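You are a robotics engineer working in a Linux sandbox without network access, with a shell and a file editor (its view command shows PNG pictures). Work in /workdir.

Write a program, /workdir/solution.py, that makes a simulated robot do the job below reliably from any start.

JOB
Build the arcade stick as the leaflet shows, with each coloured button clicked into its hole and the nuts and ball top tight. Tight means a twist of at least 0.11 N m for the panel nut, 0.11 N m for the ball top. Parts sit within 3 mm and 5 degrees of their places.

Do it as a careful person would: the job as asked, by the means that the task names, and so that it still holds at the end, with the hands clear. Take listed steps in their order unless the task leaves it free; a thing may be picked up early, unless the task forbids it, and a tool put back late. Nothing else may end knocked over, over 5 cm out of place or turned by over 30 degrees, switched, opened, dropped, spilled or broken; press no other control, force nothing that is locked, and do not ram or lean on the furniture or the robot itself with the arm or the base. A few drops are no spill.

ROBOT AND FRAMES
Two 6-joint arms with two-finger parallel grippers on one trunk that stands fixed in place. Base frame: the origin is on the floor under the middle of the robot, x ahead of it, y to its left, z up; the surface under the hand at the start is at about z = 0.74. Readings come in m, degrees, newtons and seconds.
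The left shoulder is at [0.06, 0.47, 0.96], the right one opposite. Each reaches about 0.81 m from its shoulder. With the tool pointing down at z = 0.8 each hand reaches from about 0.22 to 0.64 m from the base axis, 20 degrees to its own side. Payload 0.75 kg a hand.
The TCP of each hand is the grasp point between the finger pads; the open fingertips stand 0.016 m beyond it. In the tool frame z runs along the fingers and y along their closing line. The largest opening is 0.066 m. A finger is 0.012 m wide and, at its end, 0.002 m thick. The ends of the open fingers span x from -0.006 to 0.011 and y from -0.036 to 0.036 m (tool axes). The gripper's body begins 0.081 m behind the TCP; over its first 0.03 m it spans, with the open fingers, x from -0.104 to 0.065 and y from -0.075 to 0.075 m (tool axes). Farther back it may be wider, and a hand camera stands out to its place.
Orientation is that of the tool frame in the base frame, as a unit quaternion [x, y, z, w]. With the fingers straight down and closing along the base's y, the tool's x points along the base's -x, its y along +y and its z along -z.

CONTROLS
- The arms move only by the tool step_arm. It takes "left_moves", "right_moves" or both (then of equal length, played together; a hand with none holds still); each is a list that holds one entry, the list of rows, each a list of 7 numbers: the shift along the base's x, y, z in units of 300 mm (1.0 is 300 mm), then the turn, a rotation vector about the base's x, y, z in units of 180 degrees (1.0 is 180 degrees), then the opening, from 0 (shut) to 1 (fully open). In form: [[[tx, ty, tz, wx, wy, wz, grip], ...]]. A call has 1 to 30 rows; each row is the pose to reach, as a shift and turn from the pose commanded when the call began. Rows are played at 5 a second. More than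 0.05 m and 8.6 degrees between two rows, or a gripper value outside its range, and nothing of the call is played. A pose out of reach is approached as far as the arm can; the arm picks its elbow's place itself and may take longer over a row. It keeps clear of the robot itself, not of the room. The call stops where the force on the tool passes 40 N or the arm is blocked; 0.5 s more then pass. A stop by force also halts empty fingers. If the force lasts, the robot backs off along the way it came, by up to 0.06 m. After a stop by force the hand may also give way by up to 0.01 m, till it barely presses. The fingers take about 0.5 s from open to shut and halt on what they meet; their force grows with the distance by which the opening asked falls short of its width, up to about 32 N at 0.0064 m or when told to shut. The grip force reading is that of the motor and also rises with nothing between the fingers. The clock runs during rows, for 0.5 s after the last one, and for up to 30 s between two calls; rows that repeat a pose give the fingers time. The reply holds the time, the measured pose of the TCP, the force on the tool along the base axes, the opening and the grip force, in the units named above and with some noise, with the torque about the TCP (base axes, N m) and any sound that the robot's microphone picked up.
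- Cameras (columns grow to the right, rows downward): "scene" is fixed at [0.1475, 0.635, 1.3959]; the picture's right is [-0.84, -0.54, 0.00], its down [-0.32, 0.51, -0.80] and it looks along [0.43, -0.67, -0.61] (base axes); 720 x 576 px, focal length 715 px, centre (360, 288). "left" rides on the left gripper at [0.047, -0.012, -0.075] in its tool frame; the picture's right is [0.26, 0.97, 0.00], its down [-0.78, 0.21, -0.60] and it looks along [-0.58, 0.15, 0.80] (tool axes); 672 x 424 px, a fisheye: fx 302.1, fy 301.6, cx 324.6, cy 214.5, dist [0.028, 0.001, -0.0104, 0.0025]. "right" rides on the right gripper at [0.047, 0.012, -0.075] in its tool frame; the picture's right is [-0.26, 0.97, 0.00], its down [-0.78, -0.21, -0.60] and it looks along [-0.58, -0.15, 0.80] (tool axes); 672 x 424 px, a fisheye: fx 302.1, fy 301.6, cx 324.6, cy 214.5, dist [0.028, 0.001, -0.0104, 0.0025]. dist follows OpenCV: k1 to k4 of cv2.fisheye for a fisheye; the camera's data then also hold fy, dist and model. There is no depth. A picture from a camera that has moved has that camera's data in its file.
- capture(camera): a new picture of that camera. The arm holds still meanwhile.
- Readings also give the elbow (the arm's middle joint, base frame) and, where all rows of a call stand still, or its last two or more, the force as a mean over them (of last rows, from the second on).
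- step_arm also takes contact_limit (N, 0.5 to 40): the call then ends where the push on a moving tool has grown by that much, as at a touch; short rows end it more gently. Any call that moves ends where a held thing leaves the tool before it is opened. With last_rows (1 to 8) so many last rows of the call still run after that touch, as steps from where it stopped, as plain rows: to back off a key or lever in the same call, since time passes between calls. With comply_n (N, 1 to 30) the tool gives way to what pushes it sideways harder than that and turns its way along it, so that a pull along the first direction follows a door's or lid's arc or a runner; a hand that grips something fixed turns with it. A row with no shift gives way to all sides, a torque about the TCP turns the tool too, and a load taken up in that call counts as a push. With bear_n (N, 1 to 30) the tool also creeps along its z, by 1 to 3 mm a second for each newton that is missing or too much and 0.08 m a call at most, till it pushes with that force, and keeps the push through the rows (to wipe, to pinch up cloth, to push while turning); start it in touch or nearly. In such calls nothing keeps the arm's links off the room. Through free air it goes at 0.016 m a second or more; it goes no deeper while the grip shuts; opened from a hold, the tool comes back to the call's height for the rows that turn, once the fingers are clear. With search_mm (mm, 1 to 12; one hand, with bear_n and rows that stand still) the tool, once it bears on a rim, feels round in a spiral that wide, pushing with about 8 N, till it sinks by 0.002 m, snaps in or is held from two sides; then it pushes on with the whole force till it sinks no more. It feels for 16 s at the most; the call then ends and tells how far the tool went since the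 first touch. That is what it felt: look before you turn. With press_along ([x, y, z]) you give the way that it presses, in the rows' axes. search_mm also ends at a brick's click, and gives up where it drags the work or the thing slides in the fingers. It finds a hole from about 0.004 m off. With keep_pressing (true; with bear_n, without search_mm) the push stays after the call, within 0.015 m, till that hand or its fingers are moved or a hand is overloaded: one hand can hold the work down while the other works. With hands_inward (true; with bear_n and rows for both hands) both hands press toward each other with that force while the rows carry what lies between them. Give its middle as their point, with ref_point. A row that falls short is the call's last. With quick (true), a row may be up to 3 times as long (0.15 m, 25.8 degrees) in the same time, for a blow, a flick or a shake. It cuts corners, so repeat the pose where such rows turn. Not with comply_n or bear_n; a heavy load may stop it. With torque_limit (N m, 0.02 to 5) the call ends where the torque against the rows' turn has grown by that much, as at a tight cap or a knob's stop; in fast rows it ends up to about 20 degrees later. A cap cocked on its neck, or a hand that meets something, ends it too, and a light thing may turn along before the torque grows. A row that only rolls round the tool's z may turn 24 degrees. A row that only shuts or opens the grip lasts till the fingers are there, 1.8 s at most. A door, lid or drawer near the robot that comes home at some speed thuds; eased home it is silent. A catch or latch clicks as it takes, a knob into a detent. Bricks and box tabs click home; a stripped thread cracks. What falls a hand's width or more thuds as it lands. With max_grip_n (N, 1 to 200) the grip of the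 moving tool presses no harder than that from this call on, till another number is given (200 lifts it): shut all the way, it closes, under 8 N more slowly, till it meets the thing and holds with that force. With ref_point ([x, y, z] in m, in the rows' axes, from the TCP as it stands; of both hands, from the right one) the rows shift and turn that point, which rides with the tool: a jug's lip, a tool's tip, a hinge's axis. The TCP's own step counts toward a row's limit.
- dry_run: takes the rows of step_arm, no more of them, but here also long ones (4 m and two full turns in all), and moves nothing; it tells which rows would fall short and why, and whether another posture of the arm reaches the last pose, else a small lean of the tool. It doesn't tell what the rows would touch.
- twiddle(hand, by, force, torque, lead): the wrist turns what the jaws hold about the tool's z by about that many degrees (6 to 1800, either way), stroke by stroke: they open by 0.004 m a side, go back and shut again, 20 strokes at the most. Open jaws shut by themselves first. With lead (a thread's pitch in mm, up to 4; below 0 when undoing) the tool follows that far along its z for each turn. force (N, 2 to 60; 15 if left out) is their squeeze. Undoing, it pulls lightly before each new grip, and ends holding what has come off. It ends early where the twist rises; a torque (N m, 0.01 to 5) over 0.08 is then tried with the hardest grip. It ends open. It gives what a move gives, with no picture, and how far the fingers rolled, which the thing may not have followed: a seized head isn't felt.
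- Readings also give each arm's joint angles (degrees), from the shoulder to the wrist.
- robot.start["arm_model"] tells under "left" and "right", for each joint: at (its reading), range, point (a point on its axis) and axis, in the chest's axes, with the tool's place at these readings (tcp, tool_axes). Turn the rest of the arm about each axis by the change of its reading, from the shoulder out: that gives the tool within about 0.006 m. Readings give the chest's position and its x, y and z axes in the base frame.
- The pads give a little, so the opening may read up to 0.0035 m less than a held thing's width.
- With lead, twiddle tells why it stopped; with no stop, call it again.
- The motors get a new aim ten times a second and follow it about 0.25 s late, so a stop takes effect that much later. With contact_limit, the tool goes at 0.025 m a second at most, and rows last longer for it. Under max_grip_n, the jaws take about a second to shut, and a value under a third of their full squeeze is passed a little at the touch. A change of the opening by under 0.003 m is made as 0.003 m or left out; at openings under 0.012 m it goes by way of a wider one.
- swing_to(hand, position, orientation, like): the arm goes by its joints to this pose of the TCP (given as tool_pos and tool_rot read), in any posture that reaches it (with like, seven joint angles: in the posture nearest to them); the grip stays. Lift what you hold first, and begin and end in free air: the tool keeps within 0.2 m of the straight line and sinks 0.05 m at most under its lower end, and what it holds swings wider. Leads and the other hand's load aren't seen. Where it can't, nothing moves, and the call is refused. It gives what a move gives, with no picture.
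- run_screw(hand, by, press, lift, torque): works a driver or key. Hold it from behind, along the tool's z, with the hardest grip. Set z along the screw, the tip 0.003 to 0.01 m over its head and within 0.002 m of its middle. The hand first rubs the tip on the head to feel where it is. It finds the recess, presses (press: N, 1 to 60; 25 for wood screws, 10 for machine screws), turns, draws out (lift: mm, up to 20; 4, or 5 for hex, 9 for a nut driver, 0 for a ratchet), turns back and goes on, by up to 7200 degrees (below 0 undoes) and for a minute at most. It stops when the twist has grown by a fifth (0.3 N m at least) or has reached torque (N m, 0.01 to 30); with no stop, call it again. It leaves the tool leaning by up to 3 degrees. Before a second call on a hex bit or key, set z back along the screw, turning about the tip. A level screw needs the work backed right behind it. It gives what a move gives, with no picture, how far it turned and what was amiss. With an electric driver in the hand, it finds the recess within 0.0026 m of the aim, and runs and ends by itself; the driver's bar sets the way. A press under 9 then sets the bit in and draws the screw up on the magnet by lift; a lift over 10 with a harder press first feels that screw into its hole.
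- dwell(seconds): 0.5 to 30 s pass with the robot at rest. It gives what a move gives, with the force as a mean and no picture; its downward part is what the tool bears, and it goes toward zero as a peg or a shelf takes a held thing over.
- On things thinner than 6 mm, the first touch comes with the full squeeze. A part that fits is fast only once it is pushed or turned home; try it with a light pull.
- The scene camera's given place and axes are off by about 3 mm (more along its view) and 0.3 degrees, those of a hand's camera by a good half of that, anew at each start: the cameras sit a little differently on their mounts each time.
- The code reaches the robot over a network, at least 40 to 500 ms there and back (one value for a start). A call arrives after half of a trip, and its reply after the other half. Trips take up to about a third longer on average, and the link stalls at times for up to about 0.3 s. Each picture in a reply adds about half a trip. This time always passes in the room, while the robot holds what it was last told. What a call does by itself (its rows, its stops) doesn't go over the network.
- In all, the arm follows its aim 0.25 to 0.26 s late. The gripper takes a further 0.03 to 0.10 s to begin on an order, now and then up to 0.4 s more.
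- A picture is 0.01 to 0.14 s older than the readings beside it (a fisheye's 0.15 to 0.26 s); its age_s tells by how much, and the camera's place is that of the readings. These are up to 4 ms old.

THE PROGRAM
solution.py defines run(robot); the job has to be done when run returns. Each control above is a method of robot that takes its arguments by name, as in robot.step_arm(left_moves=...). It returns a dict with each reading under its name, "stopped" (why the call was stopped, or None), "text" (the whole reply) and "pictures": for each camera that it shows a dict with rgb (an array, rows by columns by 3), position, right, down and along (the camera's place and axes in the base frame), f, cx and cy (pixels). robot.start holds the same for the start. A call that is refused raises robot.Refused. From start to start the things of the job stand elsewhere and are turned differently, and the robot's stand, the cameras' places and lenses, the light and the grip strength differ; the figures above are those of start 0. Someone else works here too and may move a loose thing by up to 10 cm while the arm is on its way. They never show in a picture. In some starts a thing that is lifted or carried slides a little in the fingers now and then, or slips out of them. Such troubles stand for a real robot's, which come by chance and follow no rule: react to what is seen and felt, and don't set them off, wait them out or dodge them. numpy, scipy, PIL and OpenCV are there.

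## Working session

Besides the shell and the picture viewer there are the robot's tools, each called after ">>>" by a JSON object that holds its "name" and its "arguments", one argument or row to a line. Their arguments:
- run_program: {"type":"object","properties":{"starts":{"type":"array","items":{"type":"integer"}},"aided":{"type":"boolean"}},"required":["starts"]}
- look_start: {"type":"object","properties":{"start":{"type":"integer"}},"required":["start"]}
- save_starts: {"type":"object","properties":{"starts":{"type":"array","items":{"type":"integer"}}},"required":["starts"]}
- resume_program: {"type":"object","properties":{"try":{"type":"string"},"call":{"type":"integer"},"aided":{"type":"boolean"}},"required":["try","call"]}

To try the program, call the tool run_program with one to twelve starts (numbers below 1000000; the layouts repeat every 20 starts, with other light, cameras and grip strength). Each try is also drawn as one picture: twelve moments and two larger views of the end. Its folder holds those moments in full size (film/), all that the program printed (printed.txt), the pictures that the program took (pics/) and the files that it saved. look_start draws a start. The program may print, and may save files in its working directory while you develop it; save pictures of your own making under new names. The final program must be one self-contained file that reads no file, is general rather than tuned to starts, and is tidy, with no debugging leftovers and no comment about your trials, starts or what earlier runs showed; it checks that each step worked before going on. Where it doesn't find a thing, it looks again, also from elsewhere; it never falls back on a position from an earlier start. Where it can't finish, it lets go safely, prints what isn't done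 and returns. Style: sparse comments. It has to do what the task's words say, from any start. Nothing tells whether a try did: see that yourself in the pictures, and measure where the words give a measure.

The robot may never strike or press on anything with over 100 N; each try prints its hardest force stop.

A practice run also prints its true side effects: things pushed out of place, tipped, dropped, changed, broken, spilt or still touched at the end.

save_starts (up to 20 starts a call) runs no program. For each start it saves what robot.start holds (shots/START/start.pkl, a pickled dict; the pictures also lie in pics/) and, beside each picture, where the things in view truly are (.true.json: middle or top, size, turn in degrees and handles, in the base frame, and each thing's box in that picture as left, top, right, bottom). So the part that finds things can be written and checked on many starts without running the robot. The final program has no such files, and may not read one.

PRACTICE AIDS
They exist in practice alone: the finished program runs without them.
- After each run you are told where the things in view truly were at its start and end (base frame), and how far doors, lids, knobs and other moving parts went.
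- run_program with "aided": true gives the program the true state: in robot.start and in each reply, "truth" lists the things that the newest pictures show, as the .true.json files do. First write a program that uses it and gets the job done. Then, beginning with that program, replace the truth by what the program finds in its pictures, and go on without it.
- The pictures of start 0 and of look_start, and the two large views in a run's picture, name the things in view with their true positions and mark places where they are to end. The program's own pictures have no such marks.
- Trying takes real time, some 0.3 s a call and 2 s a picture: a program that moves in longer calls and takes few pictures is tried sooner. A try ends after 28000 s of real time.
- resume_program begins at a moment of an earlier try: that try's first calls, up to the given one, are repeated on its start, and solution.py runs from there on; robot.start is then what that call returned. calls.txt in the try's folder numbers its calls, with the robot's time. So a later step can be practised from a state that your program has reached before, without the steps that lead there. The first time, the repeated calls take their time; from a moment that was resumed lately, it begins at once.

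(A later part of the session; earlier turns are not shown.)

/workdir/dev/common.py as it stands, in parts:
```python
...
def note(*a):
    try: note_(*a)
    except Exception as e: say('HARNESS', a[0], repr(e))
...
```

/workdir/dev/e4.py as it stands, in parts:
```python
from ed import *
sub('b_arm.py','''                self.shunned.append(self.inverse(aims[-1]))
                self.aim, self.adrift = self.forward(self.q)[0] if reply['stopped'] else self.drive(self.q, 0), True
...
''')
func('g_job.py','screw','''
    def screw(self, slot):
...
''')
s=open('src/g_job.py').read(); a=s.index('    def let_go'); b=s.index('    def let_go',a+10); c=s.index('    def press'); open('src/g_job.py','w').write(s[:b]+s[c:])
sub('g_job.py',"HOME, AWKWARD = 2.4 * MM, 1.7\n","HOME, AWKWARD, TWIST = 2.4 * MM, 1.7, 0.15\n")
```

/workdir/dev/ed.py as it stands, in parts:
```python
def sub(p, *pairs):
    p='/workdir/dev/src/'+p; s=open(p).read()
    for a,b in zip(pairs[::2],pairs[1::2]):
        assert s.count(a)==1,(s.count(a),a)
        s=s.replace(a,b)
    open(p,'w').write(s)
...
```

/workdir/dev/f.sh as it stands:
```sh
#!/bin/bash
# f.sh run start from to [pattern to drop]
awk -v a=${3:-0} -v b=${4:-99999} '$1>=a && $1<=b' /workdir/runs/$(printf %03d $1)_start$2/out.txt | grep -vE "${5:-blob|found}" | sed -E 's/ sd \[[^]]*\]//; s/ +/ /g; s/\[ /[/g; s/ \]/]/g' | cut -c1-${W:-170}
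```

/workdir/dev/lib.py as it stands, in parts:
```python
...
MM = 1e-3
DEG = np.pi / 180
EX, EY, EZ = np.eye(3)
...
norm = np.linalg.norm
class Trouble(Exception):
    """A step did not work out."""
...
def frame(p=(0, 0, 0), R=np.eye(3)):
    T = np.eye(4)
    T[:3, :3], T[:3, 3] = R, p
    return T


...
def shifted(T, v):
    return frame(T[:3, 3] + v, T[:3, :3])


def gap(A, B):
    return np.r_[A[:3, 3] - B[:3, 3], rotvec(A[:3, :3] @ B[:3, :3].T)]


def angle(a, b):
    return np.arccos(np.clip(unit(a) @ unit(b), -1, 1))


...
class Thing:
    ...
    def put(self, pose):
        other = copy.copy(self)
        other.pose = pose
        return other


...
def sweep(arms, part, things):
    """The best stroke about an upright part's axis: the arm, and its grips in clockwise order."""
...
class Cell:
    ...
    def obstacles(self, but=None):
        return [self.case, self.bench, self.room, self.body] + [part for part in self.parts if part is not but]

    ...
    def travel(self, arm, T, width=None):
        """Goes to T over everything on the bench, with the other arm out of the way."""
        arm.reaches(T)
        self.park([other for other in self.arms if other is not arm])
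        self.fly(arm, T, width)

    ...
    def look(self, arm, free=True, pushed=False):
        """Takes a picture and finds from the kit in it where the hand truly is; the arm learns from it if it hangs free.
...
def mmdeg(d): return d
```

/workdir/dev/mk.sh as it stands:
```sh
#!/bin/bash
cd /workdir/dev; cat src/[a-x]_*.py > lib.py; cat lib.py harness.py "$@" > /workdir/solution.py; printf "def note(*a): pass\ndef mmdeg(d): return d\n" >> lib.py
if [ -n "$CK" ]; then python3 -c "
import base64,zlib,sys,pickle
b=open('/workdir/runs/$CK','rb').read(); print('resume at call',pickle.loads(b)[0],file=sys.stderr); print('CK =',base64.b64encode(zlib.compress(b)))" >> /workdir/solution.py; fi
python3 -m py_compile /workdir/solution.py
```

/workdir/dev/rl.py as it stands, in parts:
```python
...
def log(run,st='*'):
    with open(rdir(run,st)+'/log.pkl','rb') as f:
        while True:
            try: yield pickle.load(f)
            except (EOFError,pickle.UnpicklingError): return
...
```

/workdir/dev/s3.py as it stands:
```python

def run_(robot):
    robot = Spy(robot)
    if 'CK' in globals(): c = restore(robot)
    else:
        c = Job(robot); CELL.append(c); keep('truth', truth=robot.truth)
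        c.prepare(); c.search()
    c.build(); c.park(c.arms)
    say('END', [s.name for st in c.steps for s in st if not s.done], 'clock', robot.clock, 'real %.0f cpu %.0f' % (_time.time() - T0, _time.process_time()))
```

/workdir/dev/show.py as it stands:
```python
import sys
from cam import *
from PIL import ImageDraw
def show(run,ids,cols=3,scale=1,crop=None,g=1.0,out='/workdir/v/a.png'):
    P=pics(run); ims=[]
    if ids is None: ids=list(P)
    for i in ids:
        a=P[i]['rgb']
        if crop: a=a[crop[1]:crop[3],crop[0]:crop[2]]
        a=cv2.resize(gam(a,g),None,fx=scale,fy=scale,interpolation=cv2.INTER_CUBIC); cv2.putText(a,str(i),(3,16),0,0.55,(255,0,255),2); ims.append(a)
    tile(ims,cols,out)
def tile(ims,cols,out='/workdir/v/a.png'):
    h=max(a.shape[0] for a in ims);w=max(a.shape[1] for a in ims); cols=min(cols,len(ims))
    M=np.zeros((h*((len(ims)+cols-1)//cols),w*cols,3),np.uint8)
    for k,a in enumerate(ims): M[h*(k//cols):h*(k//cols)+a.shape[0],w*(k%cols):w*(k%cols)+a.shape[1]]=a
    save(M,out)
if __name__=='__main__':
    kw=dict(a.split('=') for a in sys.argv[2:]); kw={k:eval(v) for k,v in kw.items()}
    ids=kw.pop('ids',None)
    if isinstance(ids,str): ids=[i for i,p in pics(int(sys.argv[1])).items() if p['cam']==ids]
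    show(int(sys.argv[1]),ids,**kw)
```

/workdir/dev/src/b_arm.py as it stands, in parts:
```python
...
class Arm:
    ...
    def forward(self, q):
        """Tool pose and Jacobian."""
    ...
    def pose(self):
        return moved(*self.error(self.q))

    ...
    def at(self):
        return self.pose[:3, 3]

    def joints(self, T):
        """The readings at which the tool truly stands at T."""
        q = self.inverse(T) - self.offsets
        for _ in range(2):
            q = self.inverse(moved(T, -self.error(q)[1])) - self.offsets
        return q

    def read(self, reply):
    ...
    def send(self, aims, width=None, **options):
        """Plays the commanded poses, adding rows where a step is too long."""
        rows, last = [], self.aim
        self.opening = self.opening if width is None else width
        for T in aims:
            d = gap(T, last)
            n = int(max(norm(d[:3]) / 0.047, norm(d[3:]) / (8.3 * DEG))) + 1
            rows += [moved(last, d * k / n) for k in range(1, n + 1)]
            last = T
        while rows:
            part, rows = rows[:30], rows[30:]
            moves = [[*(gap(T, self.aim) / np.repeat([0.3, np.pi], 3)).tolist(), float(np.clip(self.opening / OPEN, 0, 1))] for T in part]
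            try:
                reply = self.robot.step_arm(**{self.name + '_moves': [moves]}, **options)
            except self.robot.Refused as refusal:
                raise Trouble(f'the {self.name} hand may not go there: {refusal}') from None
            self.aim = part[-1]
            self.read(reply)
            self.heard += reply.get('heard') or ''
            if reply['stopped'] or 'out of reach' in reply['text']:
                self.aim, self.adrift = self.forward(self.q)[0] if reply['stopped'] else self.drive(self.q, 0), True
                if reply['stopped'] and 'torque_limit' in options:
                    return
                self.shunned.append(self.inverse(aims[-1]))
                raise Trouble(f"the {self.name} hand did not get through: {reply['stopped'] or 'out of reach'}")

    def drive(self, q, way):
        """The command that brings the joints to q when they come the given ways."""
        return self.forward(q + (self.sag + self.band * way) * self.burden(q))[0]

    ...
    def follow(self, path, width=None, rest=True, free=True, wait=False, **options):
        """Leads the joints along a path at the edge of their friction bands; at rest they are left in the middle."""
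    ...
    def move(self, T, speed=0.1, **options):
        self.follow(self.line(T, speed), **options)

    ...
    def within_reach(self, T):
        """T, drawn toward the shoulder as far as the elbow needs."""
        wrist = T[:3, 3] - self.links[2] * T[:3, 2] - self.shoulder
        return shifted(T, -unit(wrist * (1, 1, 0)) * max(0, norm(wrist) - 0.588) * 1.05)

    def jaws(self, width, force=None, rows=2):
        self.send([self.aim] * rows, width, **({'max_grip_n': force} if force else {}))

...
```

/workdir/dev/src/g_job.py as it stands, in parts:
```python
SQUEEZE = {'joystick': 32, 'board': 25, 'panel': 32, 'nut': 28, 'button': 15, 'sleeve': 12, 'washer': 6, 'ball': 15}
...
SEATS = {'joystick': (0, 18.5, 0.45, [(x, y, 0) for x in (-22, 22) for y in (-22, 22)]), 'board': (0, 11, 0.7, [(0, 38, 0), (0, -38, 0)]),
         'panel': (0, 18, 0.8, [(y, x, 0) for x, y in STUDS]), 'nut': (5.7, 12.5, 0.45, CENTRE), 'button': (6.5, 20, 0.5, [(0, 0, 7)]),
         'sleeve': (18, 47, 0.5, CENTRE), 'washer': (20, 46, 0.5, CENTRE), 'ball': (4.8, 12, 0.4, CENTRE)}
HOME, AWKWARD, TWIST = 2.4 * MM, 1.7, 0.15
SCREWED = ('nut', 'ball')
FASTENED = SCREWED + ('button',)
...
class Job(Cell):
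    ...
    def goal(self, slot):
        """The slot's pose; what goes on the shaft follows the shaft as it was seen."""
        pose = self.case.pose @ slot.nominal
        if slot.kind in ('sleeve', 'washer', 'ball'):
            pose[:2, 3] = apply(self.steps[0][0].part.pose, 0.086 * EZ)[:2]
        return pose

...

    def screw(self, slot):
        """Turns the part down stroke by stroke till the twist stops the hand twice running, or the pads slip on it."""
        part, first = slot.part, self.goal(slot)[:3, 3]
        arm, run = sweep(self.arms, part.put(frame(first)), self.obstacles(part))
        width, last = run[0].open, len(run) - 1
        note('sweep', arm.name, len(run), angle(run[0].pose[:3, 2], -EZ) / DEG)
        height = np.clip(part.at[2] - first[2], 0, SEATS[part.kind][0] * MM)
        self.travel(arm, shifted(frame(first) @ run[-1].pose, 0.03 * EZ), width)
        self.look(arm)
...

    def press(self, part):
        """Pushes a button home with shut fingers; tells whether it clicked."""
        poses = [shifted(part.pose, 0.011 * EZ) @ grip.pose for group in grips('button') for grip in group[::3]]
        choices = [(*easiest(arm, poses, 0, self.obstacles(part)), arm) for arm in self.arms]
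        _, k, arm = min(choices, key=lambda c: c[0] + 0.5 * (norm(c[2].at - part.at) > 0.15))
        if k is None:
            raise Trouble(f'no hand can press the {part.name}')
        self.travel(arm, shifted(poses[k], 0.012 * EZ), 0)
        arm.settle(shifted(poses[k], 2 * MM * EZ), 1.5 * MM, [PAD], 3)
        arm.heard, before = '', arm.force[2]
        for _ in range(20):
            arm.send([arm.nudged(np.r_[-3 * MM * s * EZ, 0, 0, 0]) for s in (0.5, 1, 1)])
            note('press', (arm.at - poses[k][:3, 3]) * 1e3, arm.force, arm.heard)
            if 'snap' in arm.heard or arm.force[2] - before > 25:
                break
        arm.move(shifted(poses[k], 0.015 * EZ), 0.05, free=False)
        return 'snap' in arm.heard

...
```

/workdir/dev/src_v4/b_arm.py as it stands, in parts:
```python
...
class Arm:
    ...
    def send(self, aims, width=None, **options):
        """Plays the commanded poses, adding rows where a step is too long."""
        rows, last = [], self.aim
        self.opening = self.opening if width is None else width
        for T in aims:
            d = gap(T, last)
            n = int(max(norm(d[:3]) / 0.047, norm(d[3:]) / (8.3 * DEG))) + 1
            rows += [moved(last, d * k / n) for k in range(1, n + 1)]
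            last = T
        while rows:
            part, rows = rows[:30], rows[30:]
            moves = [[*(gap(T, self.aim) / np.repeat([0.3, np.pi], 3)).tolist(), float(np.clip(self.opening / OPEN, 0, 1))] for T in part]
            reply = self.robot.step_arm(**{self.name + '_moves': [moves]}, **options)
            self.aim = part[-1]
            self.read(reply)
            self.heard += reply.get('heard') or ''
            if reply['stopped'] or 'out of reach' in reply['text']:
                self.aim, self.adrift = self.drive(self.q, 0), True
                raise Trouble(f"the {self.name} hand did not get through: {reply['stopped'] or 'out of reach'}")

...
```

>>> {"name": "resume_program", "arguments": {
  "try": "040_start102",
  "call": 263,
  "aided": true
}}

```text
start 102: the program ran to its end; ended at 1880 s after 414 calls; force stops 0; side effects: none; picture: runs/042_start102/film.png
truly, at the start (base frame, m): encoder board middle [0.35, 0.08, 0.766], turned -90.0 degrees; joystick unit middle [0.306, -0.05, 0.794], turned 67.0 degrees; top panel middle [0.465, 0.228, 0.765], turned 0.0 degrees; shaft sleeve middle [0.504, -0.152, 0.768], turned -178.0 degrees; dust washer middle [0.333, -0.175, 0.761], turned -90.0 degrees; panel nut middle [0.385, -0.175, 0.756], turned 0.0 degrees; panel nut middle [0.397, -0.241, 0.756], turned -33.0 degrees; panel nut middle [0.439, -0.336, 0.756], turned -9.0 degrees; panel nut middle [0.394, -0.303, 0.756], turned -156.0 degrees; blue arcade button middle [0.554, -0.368, 0.755], turned -128.0 degrees; red arcade button middle [0.497, -0.358, 0.755], turned -70.0 degrees; yellow arcade button middle [0.511, -0.246, 0.765], turned -90.0 degrees; white arcade button middle [0.563,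 -0.246, 0.765], turned -90.0 degrees; white arcade button middle [0.459, -0.192, 0.765], turned -90.0 degrees; yellow arcade button middle [0.511, -0.192, 0.765], turned -90.0 degrees; red arcade button middle [0.419, -0.391, 0.755], turned -149.0 degrees
truly, at the end (base frame, m): joystick unit middle [0.5, 0.057, 0.801], turned 88.0 degrees; top panel middle [0.496, -0.012, 0.801], turned -92.0 degrees; shaft sleeve middle [0.503, -0.152, 0.768], turned -178.0 degrees; dust washer middle [0.332, -0.175, 0.761], turned -90.0 degrees; panel nut middle [0.429, -0.115, 0.809], turned 21.0 degrees; panel nut middle [0.557, -0.119, 0.809], turned -86.0 degrees; panel nut middle [0.438, -0.336, 0.756], turned -9.0 degrees; panel nut middle [0.393, -0.303, 0.756], turned -156.0 degrees; blue arcade button middle [0.554, -0.368, 0.755], turned -128.0 degrees; red arcade button middle [0.497, -0.358, 0.755], turned -70.0 degrees; yellow arcade button middle [0.51, -0.246, 0.765], turned -90.0 degrees; white arcade button middle [0.562, -0.246, 0.765], turned -90.0 degrees; white arcade button middle [0.458, -0.192, 0.765], turned -90.0 degrees; yellow arcade button middle [0.51, -0.192, 0.765], turned -90.0 degrees; blue arcade button middle [0.562, -0.192, 0.765], turned -90.0 degrees; red arcade button middle [0.419, -0.391, 0.755], turned -149.0 degrees
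the nut got away while it was turned
the nut got away while it was turned
the nut got away while it was turned
the nut got away while it was turned
the right hand did not get through: out of reach
the nut got away while it was turned
the right hand did not get through: out of reach
the right hand did not get through: out of reach
stopped
```

```bash
cd /workdir/dev; W=210 ./f.sh 42 102 0 9999 "blob|found|refit|settle|look|sink|truth|seat" | cut -c1-200 | head -90
```

```text
264 SLOT nut [-64. -104.] clock 569.5 real 1 cpu 0 mem 89
264 PLAN nut [-115. -164.8 755.8] t0 s0.64 right cost 0.04 lean 0
273 at pick err [-0.14 0.54 0.27 0.34 0.1 0.15] 0.0002666971933589224
274 shut width 20.9 of 22.0 23.0
292 rests [0.65 -0.23 6.19 -0.36 -0.19 -0.03]
293 turned 7 [0.35 -0.15 0.31 0.06 -0.24 0.02] [-0.2 0.6 -3.4]
294 pull [-0.3 -0.2 1.09] [3.2 2.7 -4.3]
295 pull [-0.49 -0.31 1.42] [2.9 2.9 -9.2]
299 sits [0.66 -0.49 6.2 -0.04 0.35 35.]
299 sweep right 37 0.0
307 stroke 0.50 [0.08 0.5 -0.01] [0.68 -1.05 -0.42 -0.15 -0.04 0.17] [1.4 1.66 0.06] 0.06 0
311 stroke 1.00 [0.1 -0.19 0.25] [0.81 -1.41 -0.57 -0.2 -0.14 -0.03] [2.79 2.44 -0.81] -0.02 0
315 stroke 1.50 [0.57 1.09 0.2] [-0.01 -0.86 -0.42 -0.2 -0.09 0.16] [2.94 2.18 -0.79] 0.04 0
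321 stroke 2.00 [0.05 -0. 0.14] [0.71 -0.77 -0.46 -0.22 -0.07 0.22] [3.62 2.45 -0.15] 0.05 0
325 stroke 2.50 [-0.45 -0.02 0.2] [0.42 -0.85 -0.51 -0.11 -0.29 0.2] [6.91 5.05 -0.17] 0.03 0
329 stroke 3.00 [-0.44 -0.43 -0.13] [0.54 -0.94 -0.16 -0.2 -0.09 0.04] [4.67 3.06 -0.06] 0.04 0
333 stroke 3.50 [0.46 -0.22 -0.18] [1.14 -1.24 -0.02 -0.31 -0.16 0.25] [4.97 2.98 -0.16] 0.04 0
337 stroke 4.00 [-0.15 0.99 0.56] [0.2 -0.38 -0.55 -0.33 -0.03 -0.05] [5. 3.77 -0.09] -0.01 0
343 stroke 4.50 [-0.34 -0.01 -0.47] [0.55 -0.49 -0.2 -0.34 -0.14 -0.35] [5.71 3.66 -0.02] -0.04 0
347 stroke 5.00 [-0.18 -0.79 -0.71] [0.73 -0.89 -0.15 -0.31 -0.23 -0.43] [5.59 3.6 0.07] -0.01 0
351 stroke 5.50 [0.27 0.28 0.33] [0.44 -0.7 -0.81 -0.28 -0.23 -0.33] [5.81 3.15 0.01] -0.06 0
355 stroke 6.00 [0.36 0.28 -0.43] [-0.4 0.78 -0.25 -0.34 -0.2 0.47] [5.5 4.33 -0.07] 0.16 0
358 >> step_arm stopped in row 14 (right hand): the torque grew by the amount asked; the commanded pose is now the measured one []
358 stroke 6.15 [0.21 -0.71 -0.27] [-0.07 1.35 0.01 0. 0.08 1.21] [2. 1.6 0.3] 0.13 1
366 TROUBLE the nut got away while it was turned
370 scene [-0.79 -0.02 -0.03 0.01 0.01 -0.39] 0.7155203975158674
370 SLOT nut [-64. -104.] clock 933.5 real 257 cpu 7 mem 229
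380 sits [0.66 -0.47 0.77 0.37 0.36 -0.01]
380 sweep right 37 0.0
388 >> step_arm stopped in row 9 (right hand): the torque grew by the amount asked; the commanded pose is now the measured one []
388 stroke 0.06 [0.67 0.2 0.24] [-0.73 1.32 0.24 0.1 0.28 -1.34] [0.3 0.4 0.8] -0.31 1
399 TROUBLE the nut got away while it was turned
403 scene [-0.94 -0.21 -0.03 0.01 0.01 -0.53] 0.7189270342822668
403 SLOT nut [-64. -104.] clock 1029.0 real 292 cpu 12 mem 229
413 sits [0.82 -0.59 0.82 0.25 0.1 -0.02]
413 sweep right 37 0.0
421 >> step_arm stopped in row 8 (right hand): the torque grew by the amount asked; the commanded pose is now the measured one []
421 stroke 0.06 [0.26 0.35 -0.47] [-0.26 1.13 0.72 0.23 0. -1.8] [-0.5 0.5 0.2] -0.37 1
432 TROUBLE the nut got away while it was turned
436 scene [-0.96 -0.16 -0.03 0.01 0.01 -0.47] 0.7175897697082471
436 SLOT nut [-64. -104.] clock 1124.3 real 328 cpu 15 mem 229
446 sits [0.71 -0.44 0.78 0.61 0.12 -0.01]
446 sweep right 37 0.0
455 stroke 0.50 [0.46 -0.11 0.58] [0.33 -0.93 0.2 -0.11 -0.29 0.72] [2.45 1.98 -0.7] 0.22 0
458 >> step_arm stopped in row 15 (right hand): the torque grew by the amount asked; the commanded pose is now the measured one []
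458 stroke 0.65 [0.14 -0.13 -0.07] [-0.09 0.28 -0.05 0.03 0.16 0.52] [1.1 0.4 0.2] 0.01 1
466 TROUBLE the nut got away while it was turned
470 scene [-0.95 -0.23 -0.03 0.01 0.01 -0.51] 0.7168181698325128
470 SLOT nut [64. -104.] clock 1232.8 real 382 cpu 20 mem 230
470 PLAN nut [-103.1 -231.1 756.] t0 s0.74 right cost 0.47 lean 15
477 at pick err [0.08 -0.18 -0.58 0.3 -0.06 -0.12] -0.0005781296957823034
478 shut width 21.2 of 22.0 23.4
495 rests [-0.31 -1.43 6.72 -0.37 0.23 -0.05]
496 turned 7 [-0.96 -1.57 0.27 -0.21 0.34 0.16] [-6.8 -4. -3.6]
497 pull [-0.39 -0.71 -0.] [4. 2.3 -5.7]
498 pull [-2.41 -1.76 0.06] [0.2 0.9 -5.1]
502 slid [-3.58 -2.07 0. -0. 0. -1.03] [-1.68 -0.94 0. 0. 0. -1.03]
502 sits [0.48 -0.92 7.03 -0.3 0.14 -35.]
502 sweep right 27 15.000000000000018
509 stroke 0.36 [0.71 -0.46 1.15] [1.74 -1.95 -1.32 0.15 -0.22 0.12] [-4.79 -5.23 -0.16] 0.08 0
517 stroke 0.72 [0.63 -0.92 -1.7] [0.77 -2.47 1.44 -0.1 0.17 -0.38] [-7.04 -7. 0.03] -0.05 0
519 slid [-1.1 -0.92 -0. -0. 0. -0.57] [-1.72 -1.25 0. 0. 0. -1.6]
522 stroke 1.08 [-0.25 0.5 -1.71] [1.11 -1.02 1.74 -0. -0.16 -0.39] [-3.49 -4.51 -0.19] -0.12 0
525 stroke 1.44 [0.1 -0.47 -1.05] [1.51 -1.7 0.84 0.34 -0.06 -0.23] [-3.23 -4.63 0.12] -0.01 0
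528 stroke 1.81 [0.46 0.87 0.14] [0.26 -1.28 -0.03 0.16 -0.38 -0.18] [-2.86 -4.67 -0.2] -0.01 0
531 stroke 2.17 [0.56 0.38 -1.09] [0.63 -1.39 0.72 0.05 -0.17 -0.29] [-6.36 -6.43 -0.1] 0.02 0
534 stroke 2.53 [-0.98 -0.41 0.4] [2.04 -1.83 -0.77 0.23 0.18 -0.64] [-3.6 -5.66 -0.05] -0.06 0
539 stroke 2.89 [0.73 -0.13 -0.43] [0.97 -1.58 0.1 0.17 0. -0.36] [-3.82 -5.03 0.15] -0.00 0
542 stroke 3.25 [-0.14 0.79 -0.46] [0.63 -1.12 0.44 -0.01 0.12 -0.58] [-5.04 -6.14 0.35] -0.07 0
545 stroke 3.61 [0.53 -0.79 -0.1] [1.3 -2.26 0.15 0.17 -0.25 -0.6] [-3.29 -5.36 -0.11] -0.06 0
550 stroke 3.97 [-0.25 0.41 0.69] [1.25 -1.34 -0.76 -0.02 -0.47 -0.23] [2.51 -0.26 2.96] -0.02 0
553 stroke 4.33 [0.45 0.21 -0.43] [1.17 -1.68 0.26 0.09 -0.04 -0.53] [-4.49 -6.07 0.16] -0.03 0
558 stroke 4.69 [-0.34 0.03 0.13] [0.87 -1.34 -0.35 0.25 -0.17 -0.39] [-4.61 -5.65 -0.06] -0.04 0
561 stroke 5.06 [0.14 -0.14 -1.] [1.72 -1.96 1.07 0.06 -0.15 -0.5] [-3.89 -5.43 -0.11] -0.01 0
566 stroke 5.42 [-0.01 -0.42 0.28] [1.44 -2.05 -0.43 0.23 -0.16 -0.61] [-2.32 -4.74 0.12] -0.05 0
571 stroke 5.78 [0.79 0.29 -0.35] [0.92 -1.62 -0.04 -0.03 -0.04 -0.76] [-7.1 -7.36 0.77] -0.04 0
574 stroke 6.14 [-0.42 -0.48 -0.38] [-1.02 -0.56 -0.29 -0.38 0.07 0.53] [-8.02 -8.22 1.62] 0.18 0
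579 >> step_arm stopped in row 5 (right hand): the torque grew by the amount asked; the commanded pose is now the measured one []
579 stroke 6.15 [-0.25 0.38 0.81] [-0.26 0.08 -0.64 -0.13 -0.38 -2.24] [-8. -4.5 -3.] -0.46 1
584 TROUBLE the right hand did not get through: out of reach
588 scene [-2.06 -1.71 -0.03 0.01 0.01 -0.32] 0.7241527106264329
588 slid [-2.06 -1.71 0. 0. 0. -0.32] [-3.78 -2.95 0. 0. 0. -1.92]
588 SLOT nut [64. -104.] clock 1618.2 real 639 cpu 26 mem 230
598 sits [0.77 -0.59 0.98 0.16 -0.14 -0.02]
598 sweep right 29 15.000000000000018
605 >> step_arm stopped in row 13 (right hand): the torque grew by the amount asked; the commanded pose is now the measured one []
605 stroke 0.12 [-0.52 0.06 0.18] [0.34 -0.97 0.23 -0.28 -0.56 1.21] [-4.9 -3.6 -3.4] 0.11 1
615 TROUBLE the nut got away while it was turned
619 scene [0.04 -0.08 -0.02 0.01 0.01 0.08] 0.7233457697113864
619 SLOT nut [64. -104.] clock 1709.0 real 670 cpu 29 mem 230
```

```bash
cd /workdir/dev; cat > t95.py <<'EOF'
from rl import *
import sys
run,st,a,b=map(int,sys.argv[1:5]); h=sys.argv[5] if len(sys.argv)>5 else 'right'
for t,n,kw in log(run,st):
    if t=='call' and a<=n<=b:
        r=kw['reply']; k=kw['kw']; m=k.get(h+'_moves')
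        if kw['name']!='capture': print(n,kw['name'],*( (len(m[0]),np.array(m[0][-1])*[300,300,300,180,180,180,66]) if m else ()),{x:k[x] for x in k if 'moves' not in x and kw['name']=='step_arm'},np.array(r[h+'_tool_pos'])*1e3,r[h+'_joint angles'],r[h+'_gripper_width'],r[h+'_wrist_force'],r[h+'_ft_torque'])
EOF
python3 t95.py 42 102 353 366 | sed -E 's/ +/ /g'; python3 t95.py 42 102 574 584 | sed -E 's/ +/ /g'
```

```text
353 step_arm 11 [-0.9 -1.24 -0.22 -1.45 -1.96 44.93 31. ] {} [ 432.7 -110.3 825.2] [43.9, 41.1, 0.0, 72.9, 0.3, 65.4, -87.5] 0.0307 [1.6, 2.3, -2.3] [0.11, -0.04, -0.02]
354 step_arm 30 [ 4.48 -1.56 0.15 5. 5.92 -140.31 0. ] {'max_grip_n': 28, 'torque_limit': 0.15} [ 438.6 -113.3 824.9] [43.2, 41.2, 0.0, 72.7, 0.3, 65.0, 51.9] 0.0209 [5.2, 3.1, -0.5] [-0.12, 0.13, 0.04]
355 step_arm 10 [ -3.36 0.6 -0.08 1.47 1.66 -39.65 0. ] {'max_grip_n': 28, 'torque_limit': 0.15} [ 436.5 -113.8 824.6] [43.4, 40.9, 0.0, 73.4, 0.1, 64.8, 91.6] 0.0209 [5.2, 4.0, -0.1] [-0.12, 0.12, 0.09]
356 step_arm 30 [ -0.06 2.21 -0.46 -4.79 -5.55 135.03 31. ] {} [ 433.5 -109.6 824.8] [43.7, 41.3, 0.0, 72.5, 0.6, 65.6, -42.5] 0.031 [4.4, 4.5, -1.3] [-0.01, 0.09, -0.02]
357 step_arm 11 [-0.96 -1.04 -0.22 -1.45 -1.96 44.95 31. ] {} [ 432.9 -109.3 824.6] [43.9, 41.0, 0.0, 73.2, 0.4, 64.9, -87.3] 0.031 [5.6, 5.2, -1.3] [-0.05, 0.11, -0.03]
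358 step_arm 30 [ 4.56 -1.97 0.14 5. 5.92 -140.32 0. ] {'max_grip_n': 28, 'torque_limit': 0.15} [ 435.7 -108.2 824.5] [43.7, 41.7, 0.0, 71.9, 0.7, 65.6, -34.0] 0.0209 [2.0, 1.6, 0.3] [-0.09, 0.04, -0.05]
359 step_arm 4 [ 3.65 3.65 13.41 1.21 -1.21 -0.03 31. ] {} [ 436.6 -108.2 825.5] [43.7, 41.6, 0.0, 71.8, 0.5, 65.7, -34.5] 0.031 [1.3, 1.7, -2.6] [-0.02, 0.07, -0.01]
361 step_arm 16 [-2.31 -1.31 5.53 -1.41 -2.72 54.05 31. ] {} [ 434.9 -106.7 835.2] [43.5, 40.3, 0.0, 72.2, 1.6, 65.9, -89.1] 0.031 [2.9, 2.3, -1.6] [-0.08, 0.05, 0.0]
362 step_arm 30 [ 4.39 -1.74 0.14 5.01 5.91 -140.28 0. ] {'max_grip_n': 28, 'torque_limit': 0.15} [ 440.5 -109.9 835.5] [43.7, 41.1, 0.0, 70.7, -0.9, 67.2, 52.2] 0.0 [-1.8, -0.8, -2.5] [0.05, -0.02, 0.03]
363 step_arm 10 [ -3.31 0.45 -0.1 1.47 1.65 -39.64 0. ] {'max_grip_n': 28, 'torque_limit': 0.15} [ 437.8 -109. 837.9] [44.0, 41.1, 0.0, 70.3, -1.0, 68.3, 92.4] 0.0 [-1.2, -1.5, -1.5] [-0.02, -0.04, 0.04]
364 step_arm 4 [ 3.05 1.56 7.86 -1.75 0.08 0.64 31. ] {} [ 442.1 -105.8 853.9] [44.3, 41.1, 0.0, 67.1, -2.0, 71.6, 92.5] 0.031 [-4.5, -4.0, 0.3] [0.13, -0.05, -0.02]
365 step_arm 8 [ 3.29 2.43 51.07 -0.76 -0.58 0.5 31. ] {} [ 445.5 -103.5 894.4] [44.6, 40.4, 0.0, 60.4, -2.9, 80.1, 92.3] 0.031 [6.0, 5.7, 0.1] [-0.08, 0.1, -0.01]
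574 step_arm 30 [ -6.82 5.94 -1.5 2.5 3.93 -129.32 0. ] {'max_grip_n': 28, 'torque_limit': 0.15} [ 556.3 -116.7 824.6] [39.9, 60.1, 0.0, 37.5, -13.9, 76.7, 73.5] 0.0209 [-8.1, -7.2, 1.5] [0.04, -0.01, 0.1]
575 step_arm 4 [ 3.47 -4.44 7.01 0.15 -0.42 0.52 31. ] {} [ 554.9 -114.9 823.8] [40.0, 60.2, 0.0, 37.5, -13.8, 76.7, 73.6] 0.031 [4.9, 5.2, 0.4] [-0.04, 0.12, -0.01]
577 step_arm 30 [ 3.09 -1.79 -5.99 -3.02 -3.88 128.74 31. ] {} [ 558.9 -116.7 825.1] [30.5, 60.9, 0.0, 36.1, 15.0, 77.3, -69.9] 0.031 [-6.2, -2.9, -0.3] [-0.02, -0.04, 0.0]
578 step_arm 1 [ 0. 0. 0. 0. 0. 0. 31.] {} [ 559. -116.7 825. ] [30.5, 60.9, 0.0, 36.1, 15.0, 77.3, -69.9] 0.031 [-5.1, -2.5, 0.8] [-0.02, -0.01, -0.01]
579 step_arm 30 [ -6.27 5.92 -1.49 2.52 3.95 -129.32 0. ] {'max_grip_n': 28, 'torque_limit': 0.15} [ 558.4 -116.5 825.2] [31.0, 57.9, 0.0, 42.0, 14.1, 72.4, -63.1] 0.0209 [-8.0, -4.5, -3.0] [0.13, -0.12, -0.12]
580 step_arm 4 [ 3.9 2.57 16.6 1.02 -1.52 0.02 31. ] {} [ 561.2 -114.3 833.6] [31.0, 57.9, 0.0, 40.5, 14.2, 73.2, -63.6] 0.031 [1.5, 0.9, -0.5] [-0.08, 0.05, 0.06]
582 step_arm 6 [ 0.21 -1.82 -6.42 -0.35 0.83 7.37 31. ] {} [ 562.3 -113.8 839.9] [30.4, 60.3, 0.0, 34.7, 15.5, 78.1, -70.9] 0.031 [-7.1, -4.0, 1.1] [-0.04, -0.06, 0.0]
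583 step_arm 30 [ -6.06 6.55 -1.58 2.53 3.91 -129.4 0. ] {'max_grip_n': 28, 'torque_limit': 0.15} [ 557.5 -109.2 837.6] [40.6, 63.5, 0.0, 28.5, -14.6, 83.0, 72.4] 0.0 [-5.2, -5.3, -0.4] [0.05, 0.01, 0.04]
584 step_arm 4 [ 4.09 2.94 20.46 -1.01 -0.47 0.93 31. ] {} [ 560. -105.5 854.7] [40.9, 68.0, 0.0, 16.3, -15.0, 90.5, 70.1] 0.031 [-3.4, -2.9, 0.4] [0.06, -0.01, 0.01]
```

```bash
cd /workdir/dev; cat > e5.py <<'EOF'
from ed import *
sub('b_arm.py',"self.aim, self.adrift = self.forward(self.q)[0] if reply['stopped'] else self.drive(self.q, 0), True","self.aim, self.adrift = self.drive(self.q, 0), True")
s=open('src/g_job.py').read(); a=s.index('    def screw('); c=s.index('    def press(')
s=s[:a]+'''    def turn(self, slot, most):
        """Turns the part stroke by stroke till the twist stops the hand, by so many turns at most; tells by how many."""
        part, first = slot.part, self.goal(slot)[:3, 3]
        arm, run = sweep(self.arms, part.put(frame(first)), self.obstacles(part))
        width, last = run[0].open, len(run) - 1
        note('sweep', arm.name, len(run), angle(run[0].pose[:3, 2], -EZ) / DEG)
        height = np.clip(part.at[2] - first[2], 0, SEATS[part.kind][0] * MM)
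        self.travel(arm, shifted(frame(first) @ run[-1].pose, 0.03 * EZ), width)
        self.look(arm)
        arm.move(shifted(frame(first) @ run[-1].pose, (height + 3 * MM) * EZ), 0.04)
        trim, drift, turned, lost = np.zeros(3), np.zeros(3), 0, False
        for count in itertools.count():
            part.pose = shifted(self.goal(slot), max(0, height - 0.9 * MM * turned) * EZ)
            poses = [frame(part.at) @ grip.pose for grip in run]
            path = [arm.joints(shifted(T, trim + drift * k / last)) for k, T in enumerate(poses)]
            arm.follow(path[::-1][1:], width, rest=False, free=False, wait=True)
            miss = poses[0][:3, 3] - arm.at
            trim = np.clip(trim + miss * (0.8 if count < 2 else 0.4), -8 * MM, 8 * MM)
            if count < 2 and norm(miss) > 2.5 * MM:
                arm.follow(path[1:], rest=False, free=False)
                continue
            arm.follow(path[1:], 0, rest=False, free=False, wait=True, max_grip_n=SQUEEZE[part.kind], torque_limit=TWIST)
            turned += np.argmin([norm(gap(T, arm.pose)[3:]) for T in poses]) / 72
            off, stalled = arm.at - poses[-1][:3, 3], arm.reply['stopped']
            lost = not stalled and arm.width < 0.7 * run[0].width or norm((part.at - first)[:2]) > 0.015
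            note('stroke', '%.2f' % turned, miss * 1e3, mmdeg(gap(arm.pose, poses[-1])), arm.force, '%.2f' % (arm.torque[2] + 0.15 * gap(arm.pose, poses[-1])[5] / DEG), int(bool(stalled)))
            if stalled or lost or turned >= most:
                break
            drift = np.clip(drift - 0.4 * (off + miss) * (1, 1, 0), -4 * MM, 4 * MM)
            if count % 5 == 2 or norm(off[:2]) > 2.5 * MM:
                arm.jaws(width)
                self.look(arm, pushed=True)
        arm.follow([arm.q], width, free=False)
        arm.move(arm.within_reach(shifted(arm.pose, 0.035 * EZ)), 0.05, free=False)
        self.look(arm, pushed=True)
        if lost:
            raise Trouble(f'the {part.name} got away while it was turned')
        return turned

    def screw(self, slot):
        """Turns the part till the twist has stopped the hand twice running, or till the pads must long have been slipping on it."""
        left = np.clip((slot.part.at - self.goal(slot)[:3, 3])[2] / MM, 0, SEATS[slot.kind][0]) + 2.5
        for again in range(5):
            turned = self.turn(slot, left)
            left -= turned
            if left <= 0 or again and turned < 0.6:
                return
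        raise Trouble(f'the {slot.name} turns stiffly')

'''+s[c:]
open('src/g_job.py','w').write(s)
sub('g_job.py',"1.7, 0.15\n","1.7, 0.14\n","trim, drift, turned, lost = np.zeros(3), np.zeros(3), 0, False","trim, drift, turned = np.zeros(3), np.zeros(3), 0")
EOF
python3 e5.py; ./mk.sh common.py s3.py; W=170 ./f.sh 40 100 0 9999 "blob|refit|settle|look|sink|truth|seat|stroke|found|press|sits|at pick|shut" | head -70
```

```text
9 mount 0.8095315713600364
34 mount 0.8274317147080075
114 scene [0.04 -0.31 -0.04 -0. 0.02 -0.18] 0.6089374390152585
124 SLOT joystick [2. 70.] clock 286.9 real 217 cpu 36 mem 642
124 PLAN joystick [-229.4 -13.1 789.5] t12 s0.65 left cost 1.36 lean 30
161 SLOT board [-48. -30.] clock 372.5 real 260 cpu 39 mem 642
161 STAGE red button [-112.1 -85.8 765.1] t0 s0.65 right lean 15 -> red button [-170. -20. 764.3] t0 s0.65
210 drawn [-24.86 19.03 0.] [-24.62 19.61 0.27] [16.2 -11.9 -7.9]
210 slid [-24.62 19.61 0. 0. 0. 0.] [-24.62 19.61 0. 0. 0. 0.]
217 scene [0.25 -0.85 -0.05 0.01 0.01 0.22] 0.5745991654798815
217 PLAN board [-149.5 90.3 765.8] t0 s0.61 right cost 3.71 lean 30
229 TROUBLE the board cannot be set down the way it is held
242 scene [0.27 -0.79 -0.05 0.01 0.01 0.22] 0.5730346498054409
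242 SLOT board [-48. -30.] clock 543.3 real 336 cpu 43 mem 642
242 PLAN board [-169.4 61.9 754.] t0 s0.61 right cost 2.95 lean 30
258 PLAN board [-170.8 59.9 765.6] t12 s0.61 right cost 3.31 lean 20
283 TROUBLE the fingers missed the board
287 scene [0.28 -0.82 -0.05 0.01 0.01 0.22] 0.5768957837469076
287 SLOT board [-48. -30.] clock 681.4 real 391 cpu 50 mem 642
287 PLAN board [-170.7 60.1 765.8] t12 s0.61 right cost 4.03 lean 20
322 SLOT panel [0. 0.] clock 744.9 real 425 cpu 53 mem 642
337 drawn [-17.11 13.1 0.] [-17.25 13.06 0.36] [15.6 -13.43 -8.36]
337 slid [-17.25 13.06 0. 0. 0. 0.] [-41.87 32.67 0. 0. 0. 0.]
344 scene [0.55 -1.32 -0.05 -0. 0.02 0.23] 0.583734008858027
344 slid [0.55 -1.32 0. 0. 0. 0.23] [-41.32 31.35 0. 0. 0. 0.23]
344 PLAN panel [-34.7 236.8 765.7] t0 s0.78 left cost 2.42 lean 25
409 SLOT nut [-64. -104.] clock 927.3 real 563 cpu 56 mem 642
409 PLAN nut [-95.4 -185.4 756.4] t0 s0.67 right cost 0.23 lean 15
436 rests [0.7 -0.14 6.47 -0.09 -0.28 0.11]
437 turned 7 [0.03 0.76 0.48 0.19 -0.32 0.28] [0.6 -0.3 -2.3]
438 pull [-0.77 0.22 -0.02] [8.9 7.9 -5.9]
439 pull [-3.4 0.86 0.46] [5.6 5.2 -8.8]
443 slid [-4.16 1.87 0. 0. -0. -0.77] [-44.1 32.31 0. 0. 0. -0.54]
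443 sweep right 37 4.999999999999992
523 scene [-0.04 -1.4 -0.05 0.02 0.01 0.07] 0.5881390504089014
523 SLOT nut [64. -104.] clock 1306.5 real 888 cpu 62 mem 642
523 PLAN nut [-106.2 -286.3 757.2] t0 s0.66 right cost 1.49 lean 40
552 rests [1.48 -0.84 6.29 0.26 -0.34 -0.32]
553 turned 7 [1.99 -1.92 0.42 0.11 -0.18 -0.1] [5.3 3.3 -1.3]
554 pull [-0.51 -0.27 0.] [3.6 2.6 -0.5]
555 pull [-1.79 -0.55 0.13] [7.8 5.8 -6.3]
559 slid [-0.81 -2.19 0. -0. 0. -0.69] [-43.57 30.82 0. 0. 0. -1.23]
559 sweep right 13 35.00000000000002
629 slid [-1.75 -0.78 -0. -0. -0. -0.57] [-44.3 30.6 0. 0. 0. -1.79]
641 slid [-1.23 -0.84 0. -0. 0. -0.37] [-44.86 30.1 0. 0. 0. -2.17]
696 scene [-2.51 -2.15 -0.04 0.01 0.01 -0.12] 0.5813784240584187
696 slid [-2.51 -2.15 0. 0. 0. -0.12] [-47.37 27.96 0. 0. 0. -2.29]
696 SLOT nut [-64. 104.] clock 1851.2 real 1427 cpu 69 mem 642
696 STAGE nut [-156.2 -264.2 755.8] t0 s0.70 right lean 20 -> nut [-170. 40. 753.6] t0 s0.70
716 PLAN nut [-168.3 41.4 753.7] t0 s0.70 left cost 0.28 lean 10
741 slid [1.36 0.54 0. -0. 0. -0.53] [-46.97 27.96 0. 0. 0. -2.81]
756 rests [0.1 -1.08 6.03 -0.22 -0.43 0.04]
757 turned 7 [0.15 -0.98 -0.33 -0.17 -0.22 -0.19] [3.4 -2.9 -4.2]
758 pull [-3.28 -1.92 0.52] [3.8 -3.9 -9.5]
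759 pull [-3.36 -1.74 0.74] [6. -6. -2.]
763 slid [-4.92 -1.87 -0. 0. -0. 1.52] [-49.17 27.66 0. 0. 0. -1.29]
763 sweep left 37 0.0
844 scene [-0.04 0.68 -0.04 0. 0.01 0.16] 0.6049687205688785
844 SLOT nut [64. 104.] clock 2309.4 real 1751 cpu 80 mem 642
844 STAGE nut [-101.7 -379.9 748.2] t0 s0.63 right lean 0 -> nut [-170. -80. 753.6] t0 s0.63
864 PLAN nut [-170.9 -78. 753.7] t0 s0.63 left cost 1.32 lean 30
895 rests [0.84 0.22 5.8 0.09 -0.05 -0.01]
896 turned 7 [0.84 0.08 0.17 -0.18 -0.41 0.07] [3. -1.3 0.3]
897 pull [-0.47 0.27 0.54] [5.4 -2.9 -7.6]
898 pull [-0.66 0.55 0.63] [4.7 -3. -9.4]
902 sweep left 18 25.000000000000004
1002 scene [-0.31 1.24 -0.04 0. 0.01 0.41] 0.5973428947454752
1002 slid [-0.31 1.24 0. 0. 0. 0.41] [-49.47 28.9 0. 0. 0. -0.89]
1002 SLOT blue button [20. 14.] clock 2828.5 real 2157 cpu 89 mem 642
1002 PLAN blue button [63.3 -290.8 764.7] t0 s0.69 right cost 2.15 lean 45
```

View /workdir/runs/040_start108/film.png

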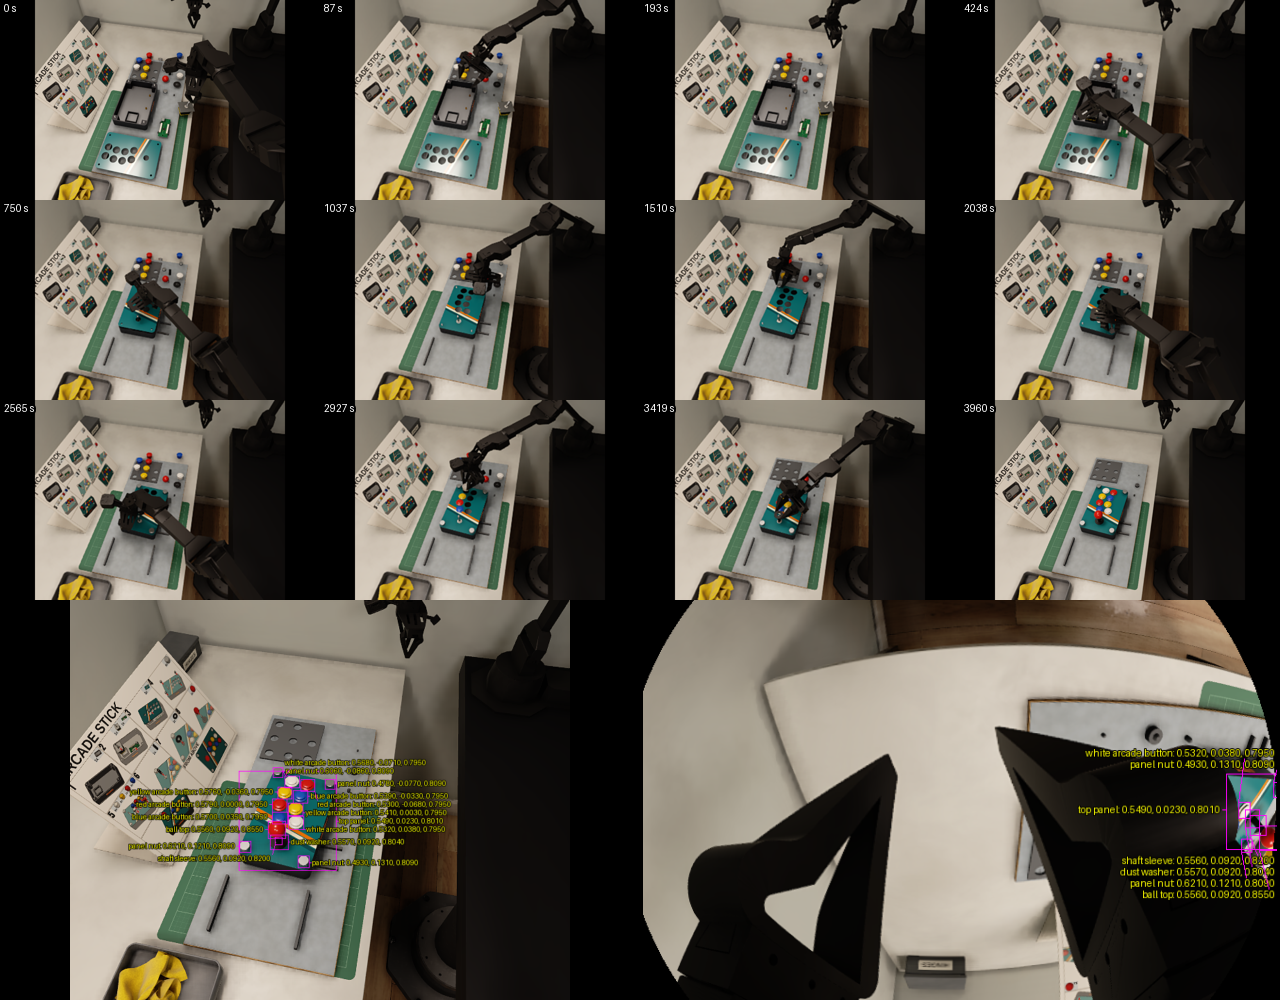

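```bash
cd /workdir/dev; grep -E "PLAN|STAGE" /workdir/runs/040_start108/out.txt | head -8 | cut -c1-130; n=$(grep "SLOT ball" /workdir/runs/040_start100/out.txt | head -1 | cut -d' ' -f1); W=130 ./f.sh 40 100 $n $((n+125)) "blob|refit|settle|look|truth|stroke|found|at pick|shut|sink" | head -60
```

```text
146 PLAN joystick [-229.1  -20.8  789.1] t13 s0.58 left cost 1.39 lean 35
191 STAGE nut [-116.4 -111.9  757.4] t0 s0.65 right lean 10 -> nut [-170.   -20.   753.6] t0 s0.65
241 PLAN board [-149.3   90.1  765.7] t0 s0.66 right cost 3.61 lean 30
303 PLAN panel [-34.9 237.7 766. ] t0 s0.83 left cost 2.50 lean 25
375 PLAN nut [-170.   -19.8  753.7] t0 s0.65 right cost 0.35 lean 10
486 PLAN nut [ -83.2 -259.4  756.5] t0 s0.69 right cost 1.25 lean 35
644 STAGE nut [-165.6 -322.   755.3] t0 s0.63 right lean 20 -> nut [-170.    40.   753.6] t0 s0.63
665 PLAN nut [-167.5   43.1  753.7] t0 s0.63 left cost 0.27 lean 10
1485 sits [0.3 -0.57 0.25 -0.04 0.03 80.]
1485 SLOT ball [2. 70.] clock 3736.8 real 2805 cpu 114 mem 642
1498 shaft [-46.77 98.02 844.23] [-0.01 -0. 1.]
1498 STAGE ball [5.1 -365.4 753.] t0 s0.62 right lean 10 -> ball [-170. -120. 767.2] t0 s0.62
1526 PLAN ball [-170.8 -120.5 767.2] t0 s0.62 left cost 1.63 lean 40
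1549 seat 0 off 0.55 [0.25 0.49 10.87 0.17 0.01 0.17]
1552 rests [0.3 0.18 6.22 0.17 -0.23 0.2]
1553 turned 7 [0.37 0.51 0.72 0.09 -0.01 0.07] [2. -1.6 -0.3]
1554 pull [-0.03 -0.33 5.74] [2.6 -3.1 -2.3]
1556 blocked [-1.2 1.41 19.13 -0.17 0.6 0.39]
1559 seat 1 off 0.92 [0.86 -0.33 11.49 0.05 -0.21 0.02]
1561 seat 1 off 0.22 [-0.22 0.04 11.09 -0.03 -0.08 0.14]
1564 rests [-0.01 -0.78 6.35 0.06 -0.24 -0.03]
1565 turned 7 [0. -0.18 0.7 -0.06 0.01 0.12] [1.6 -1.6 0.1]
1566 pull [0.36 -0.6 6.23] [2.2 -2.2 0.7]
1568 blocked [-1.43 0.93 17.59 -0.1 0.6 0.47]
1572 seat 2 off 0.82 [0.84 -0.28 13.95 -0.12 -0.38 -0.09]
1575 seat 2 off 0.07 [-0.04 -0.41 12.62 0.05 0.18 -0.14]
1579 rests [0.21 -1.18 6.1 0.22 -0.24 -0.19]
1580 turned 7 [-0.5 -0.79 1.25 -0.19 -0. 0.31] [1. -1.2 -0.8]
1581 pull [1.77 -1.92 7.59] [2. -1.4 -0.1]
1583 blocked [-2.35 -0.39 16.41 -0.14 0.43 0.26]
1592 seat 3 off 0.89 [0.93 -0.23 9.43 0.31 0.15 -0.16]
1596 seat 3 off 0.38 [0.12 0.75 12.31 0.08 0.15 0.01]
1600 rests [0.72 -0.2 6.28 0.13 -0.2 0.04]
1601 turned 7 [0.13 -1.63 0.88 -0.24 0.11 0.18] [-0.3 1. 0.2]
1602 pull [0.24 -0.84 5.62] [2.6 -3.7 -0.7]
1604 blocked [-1.44 -0.65 18.13 -0.23 0.57 0.17]
1606 seat 4 off 0.97 [0.21 -0.5 13.62 0.01 -0.11 -0.04]
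```

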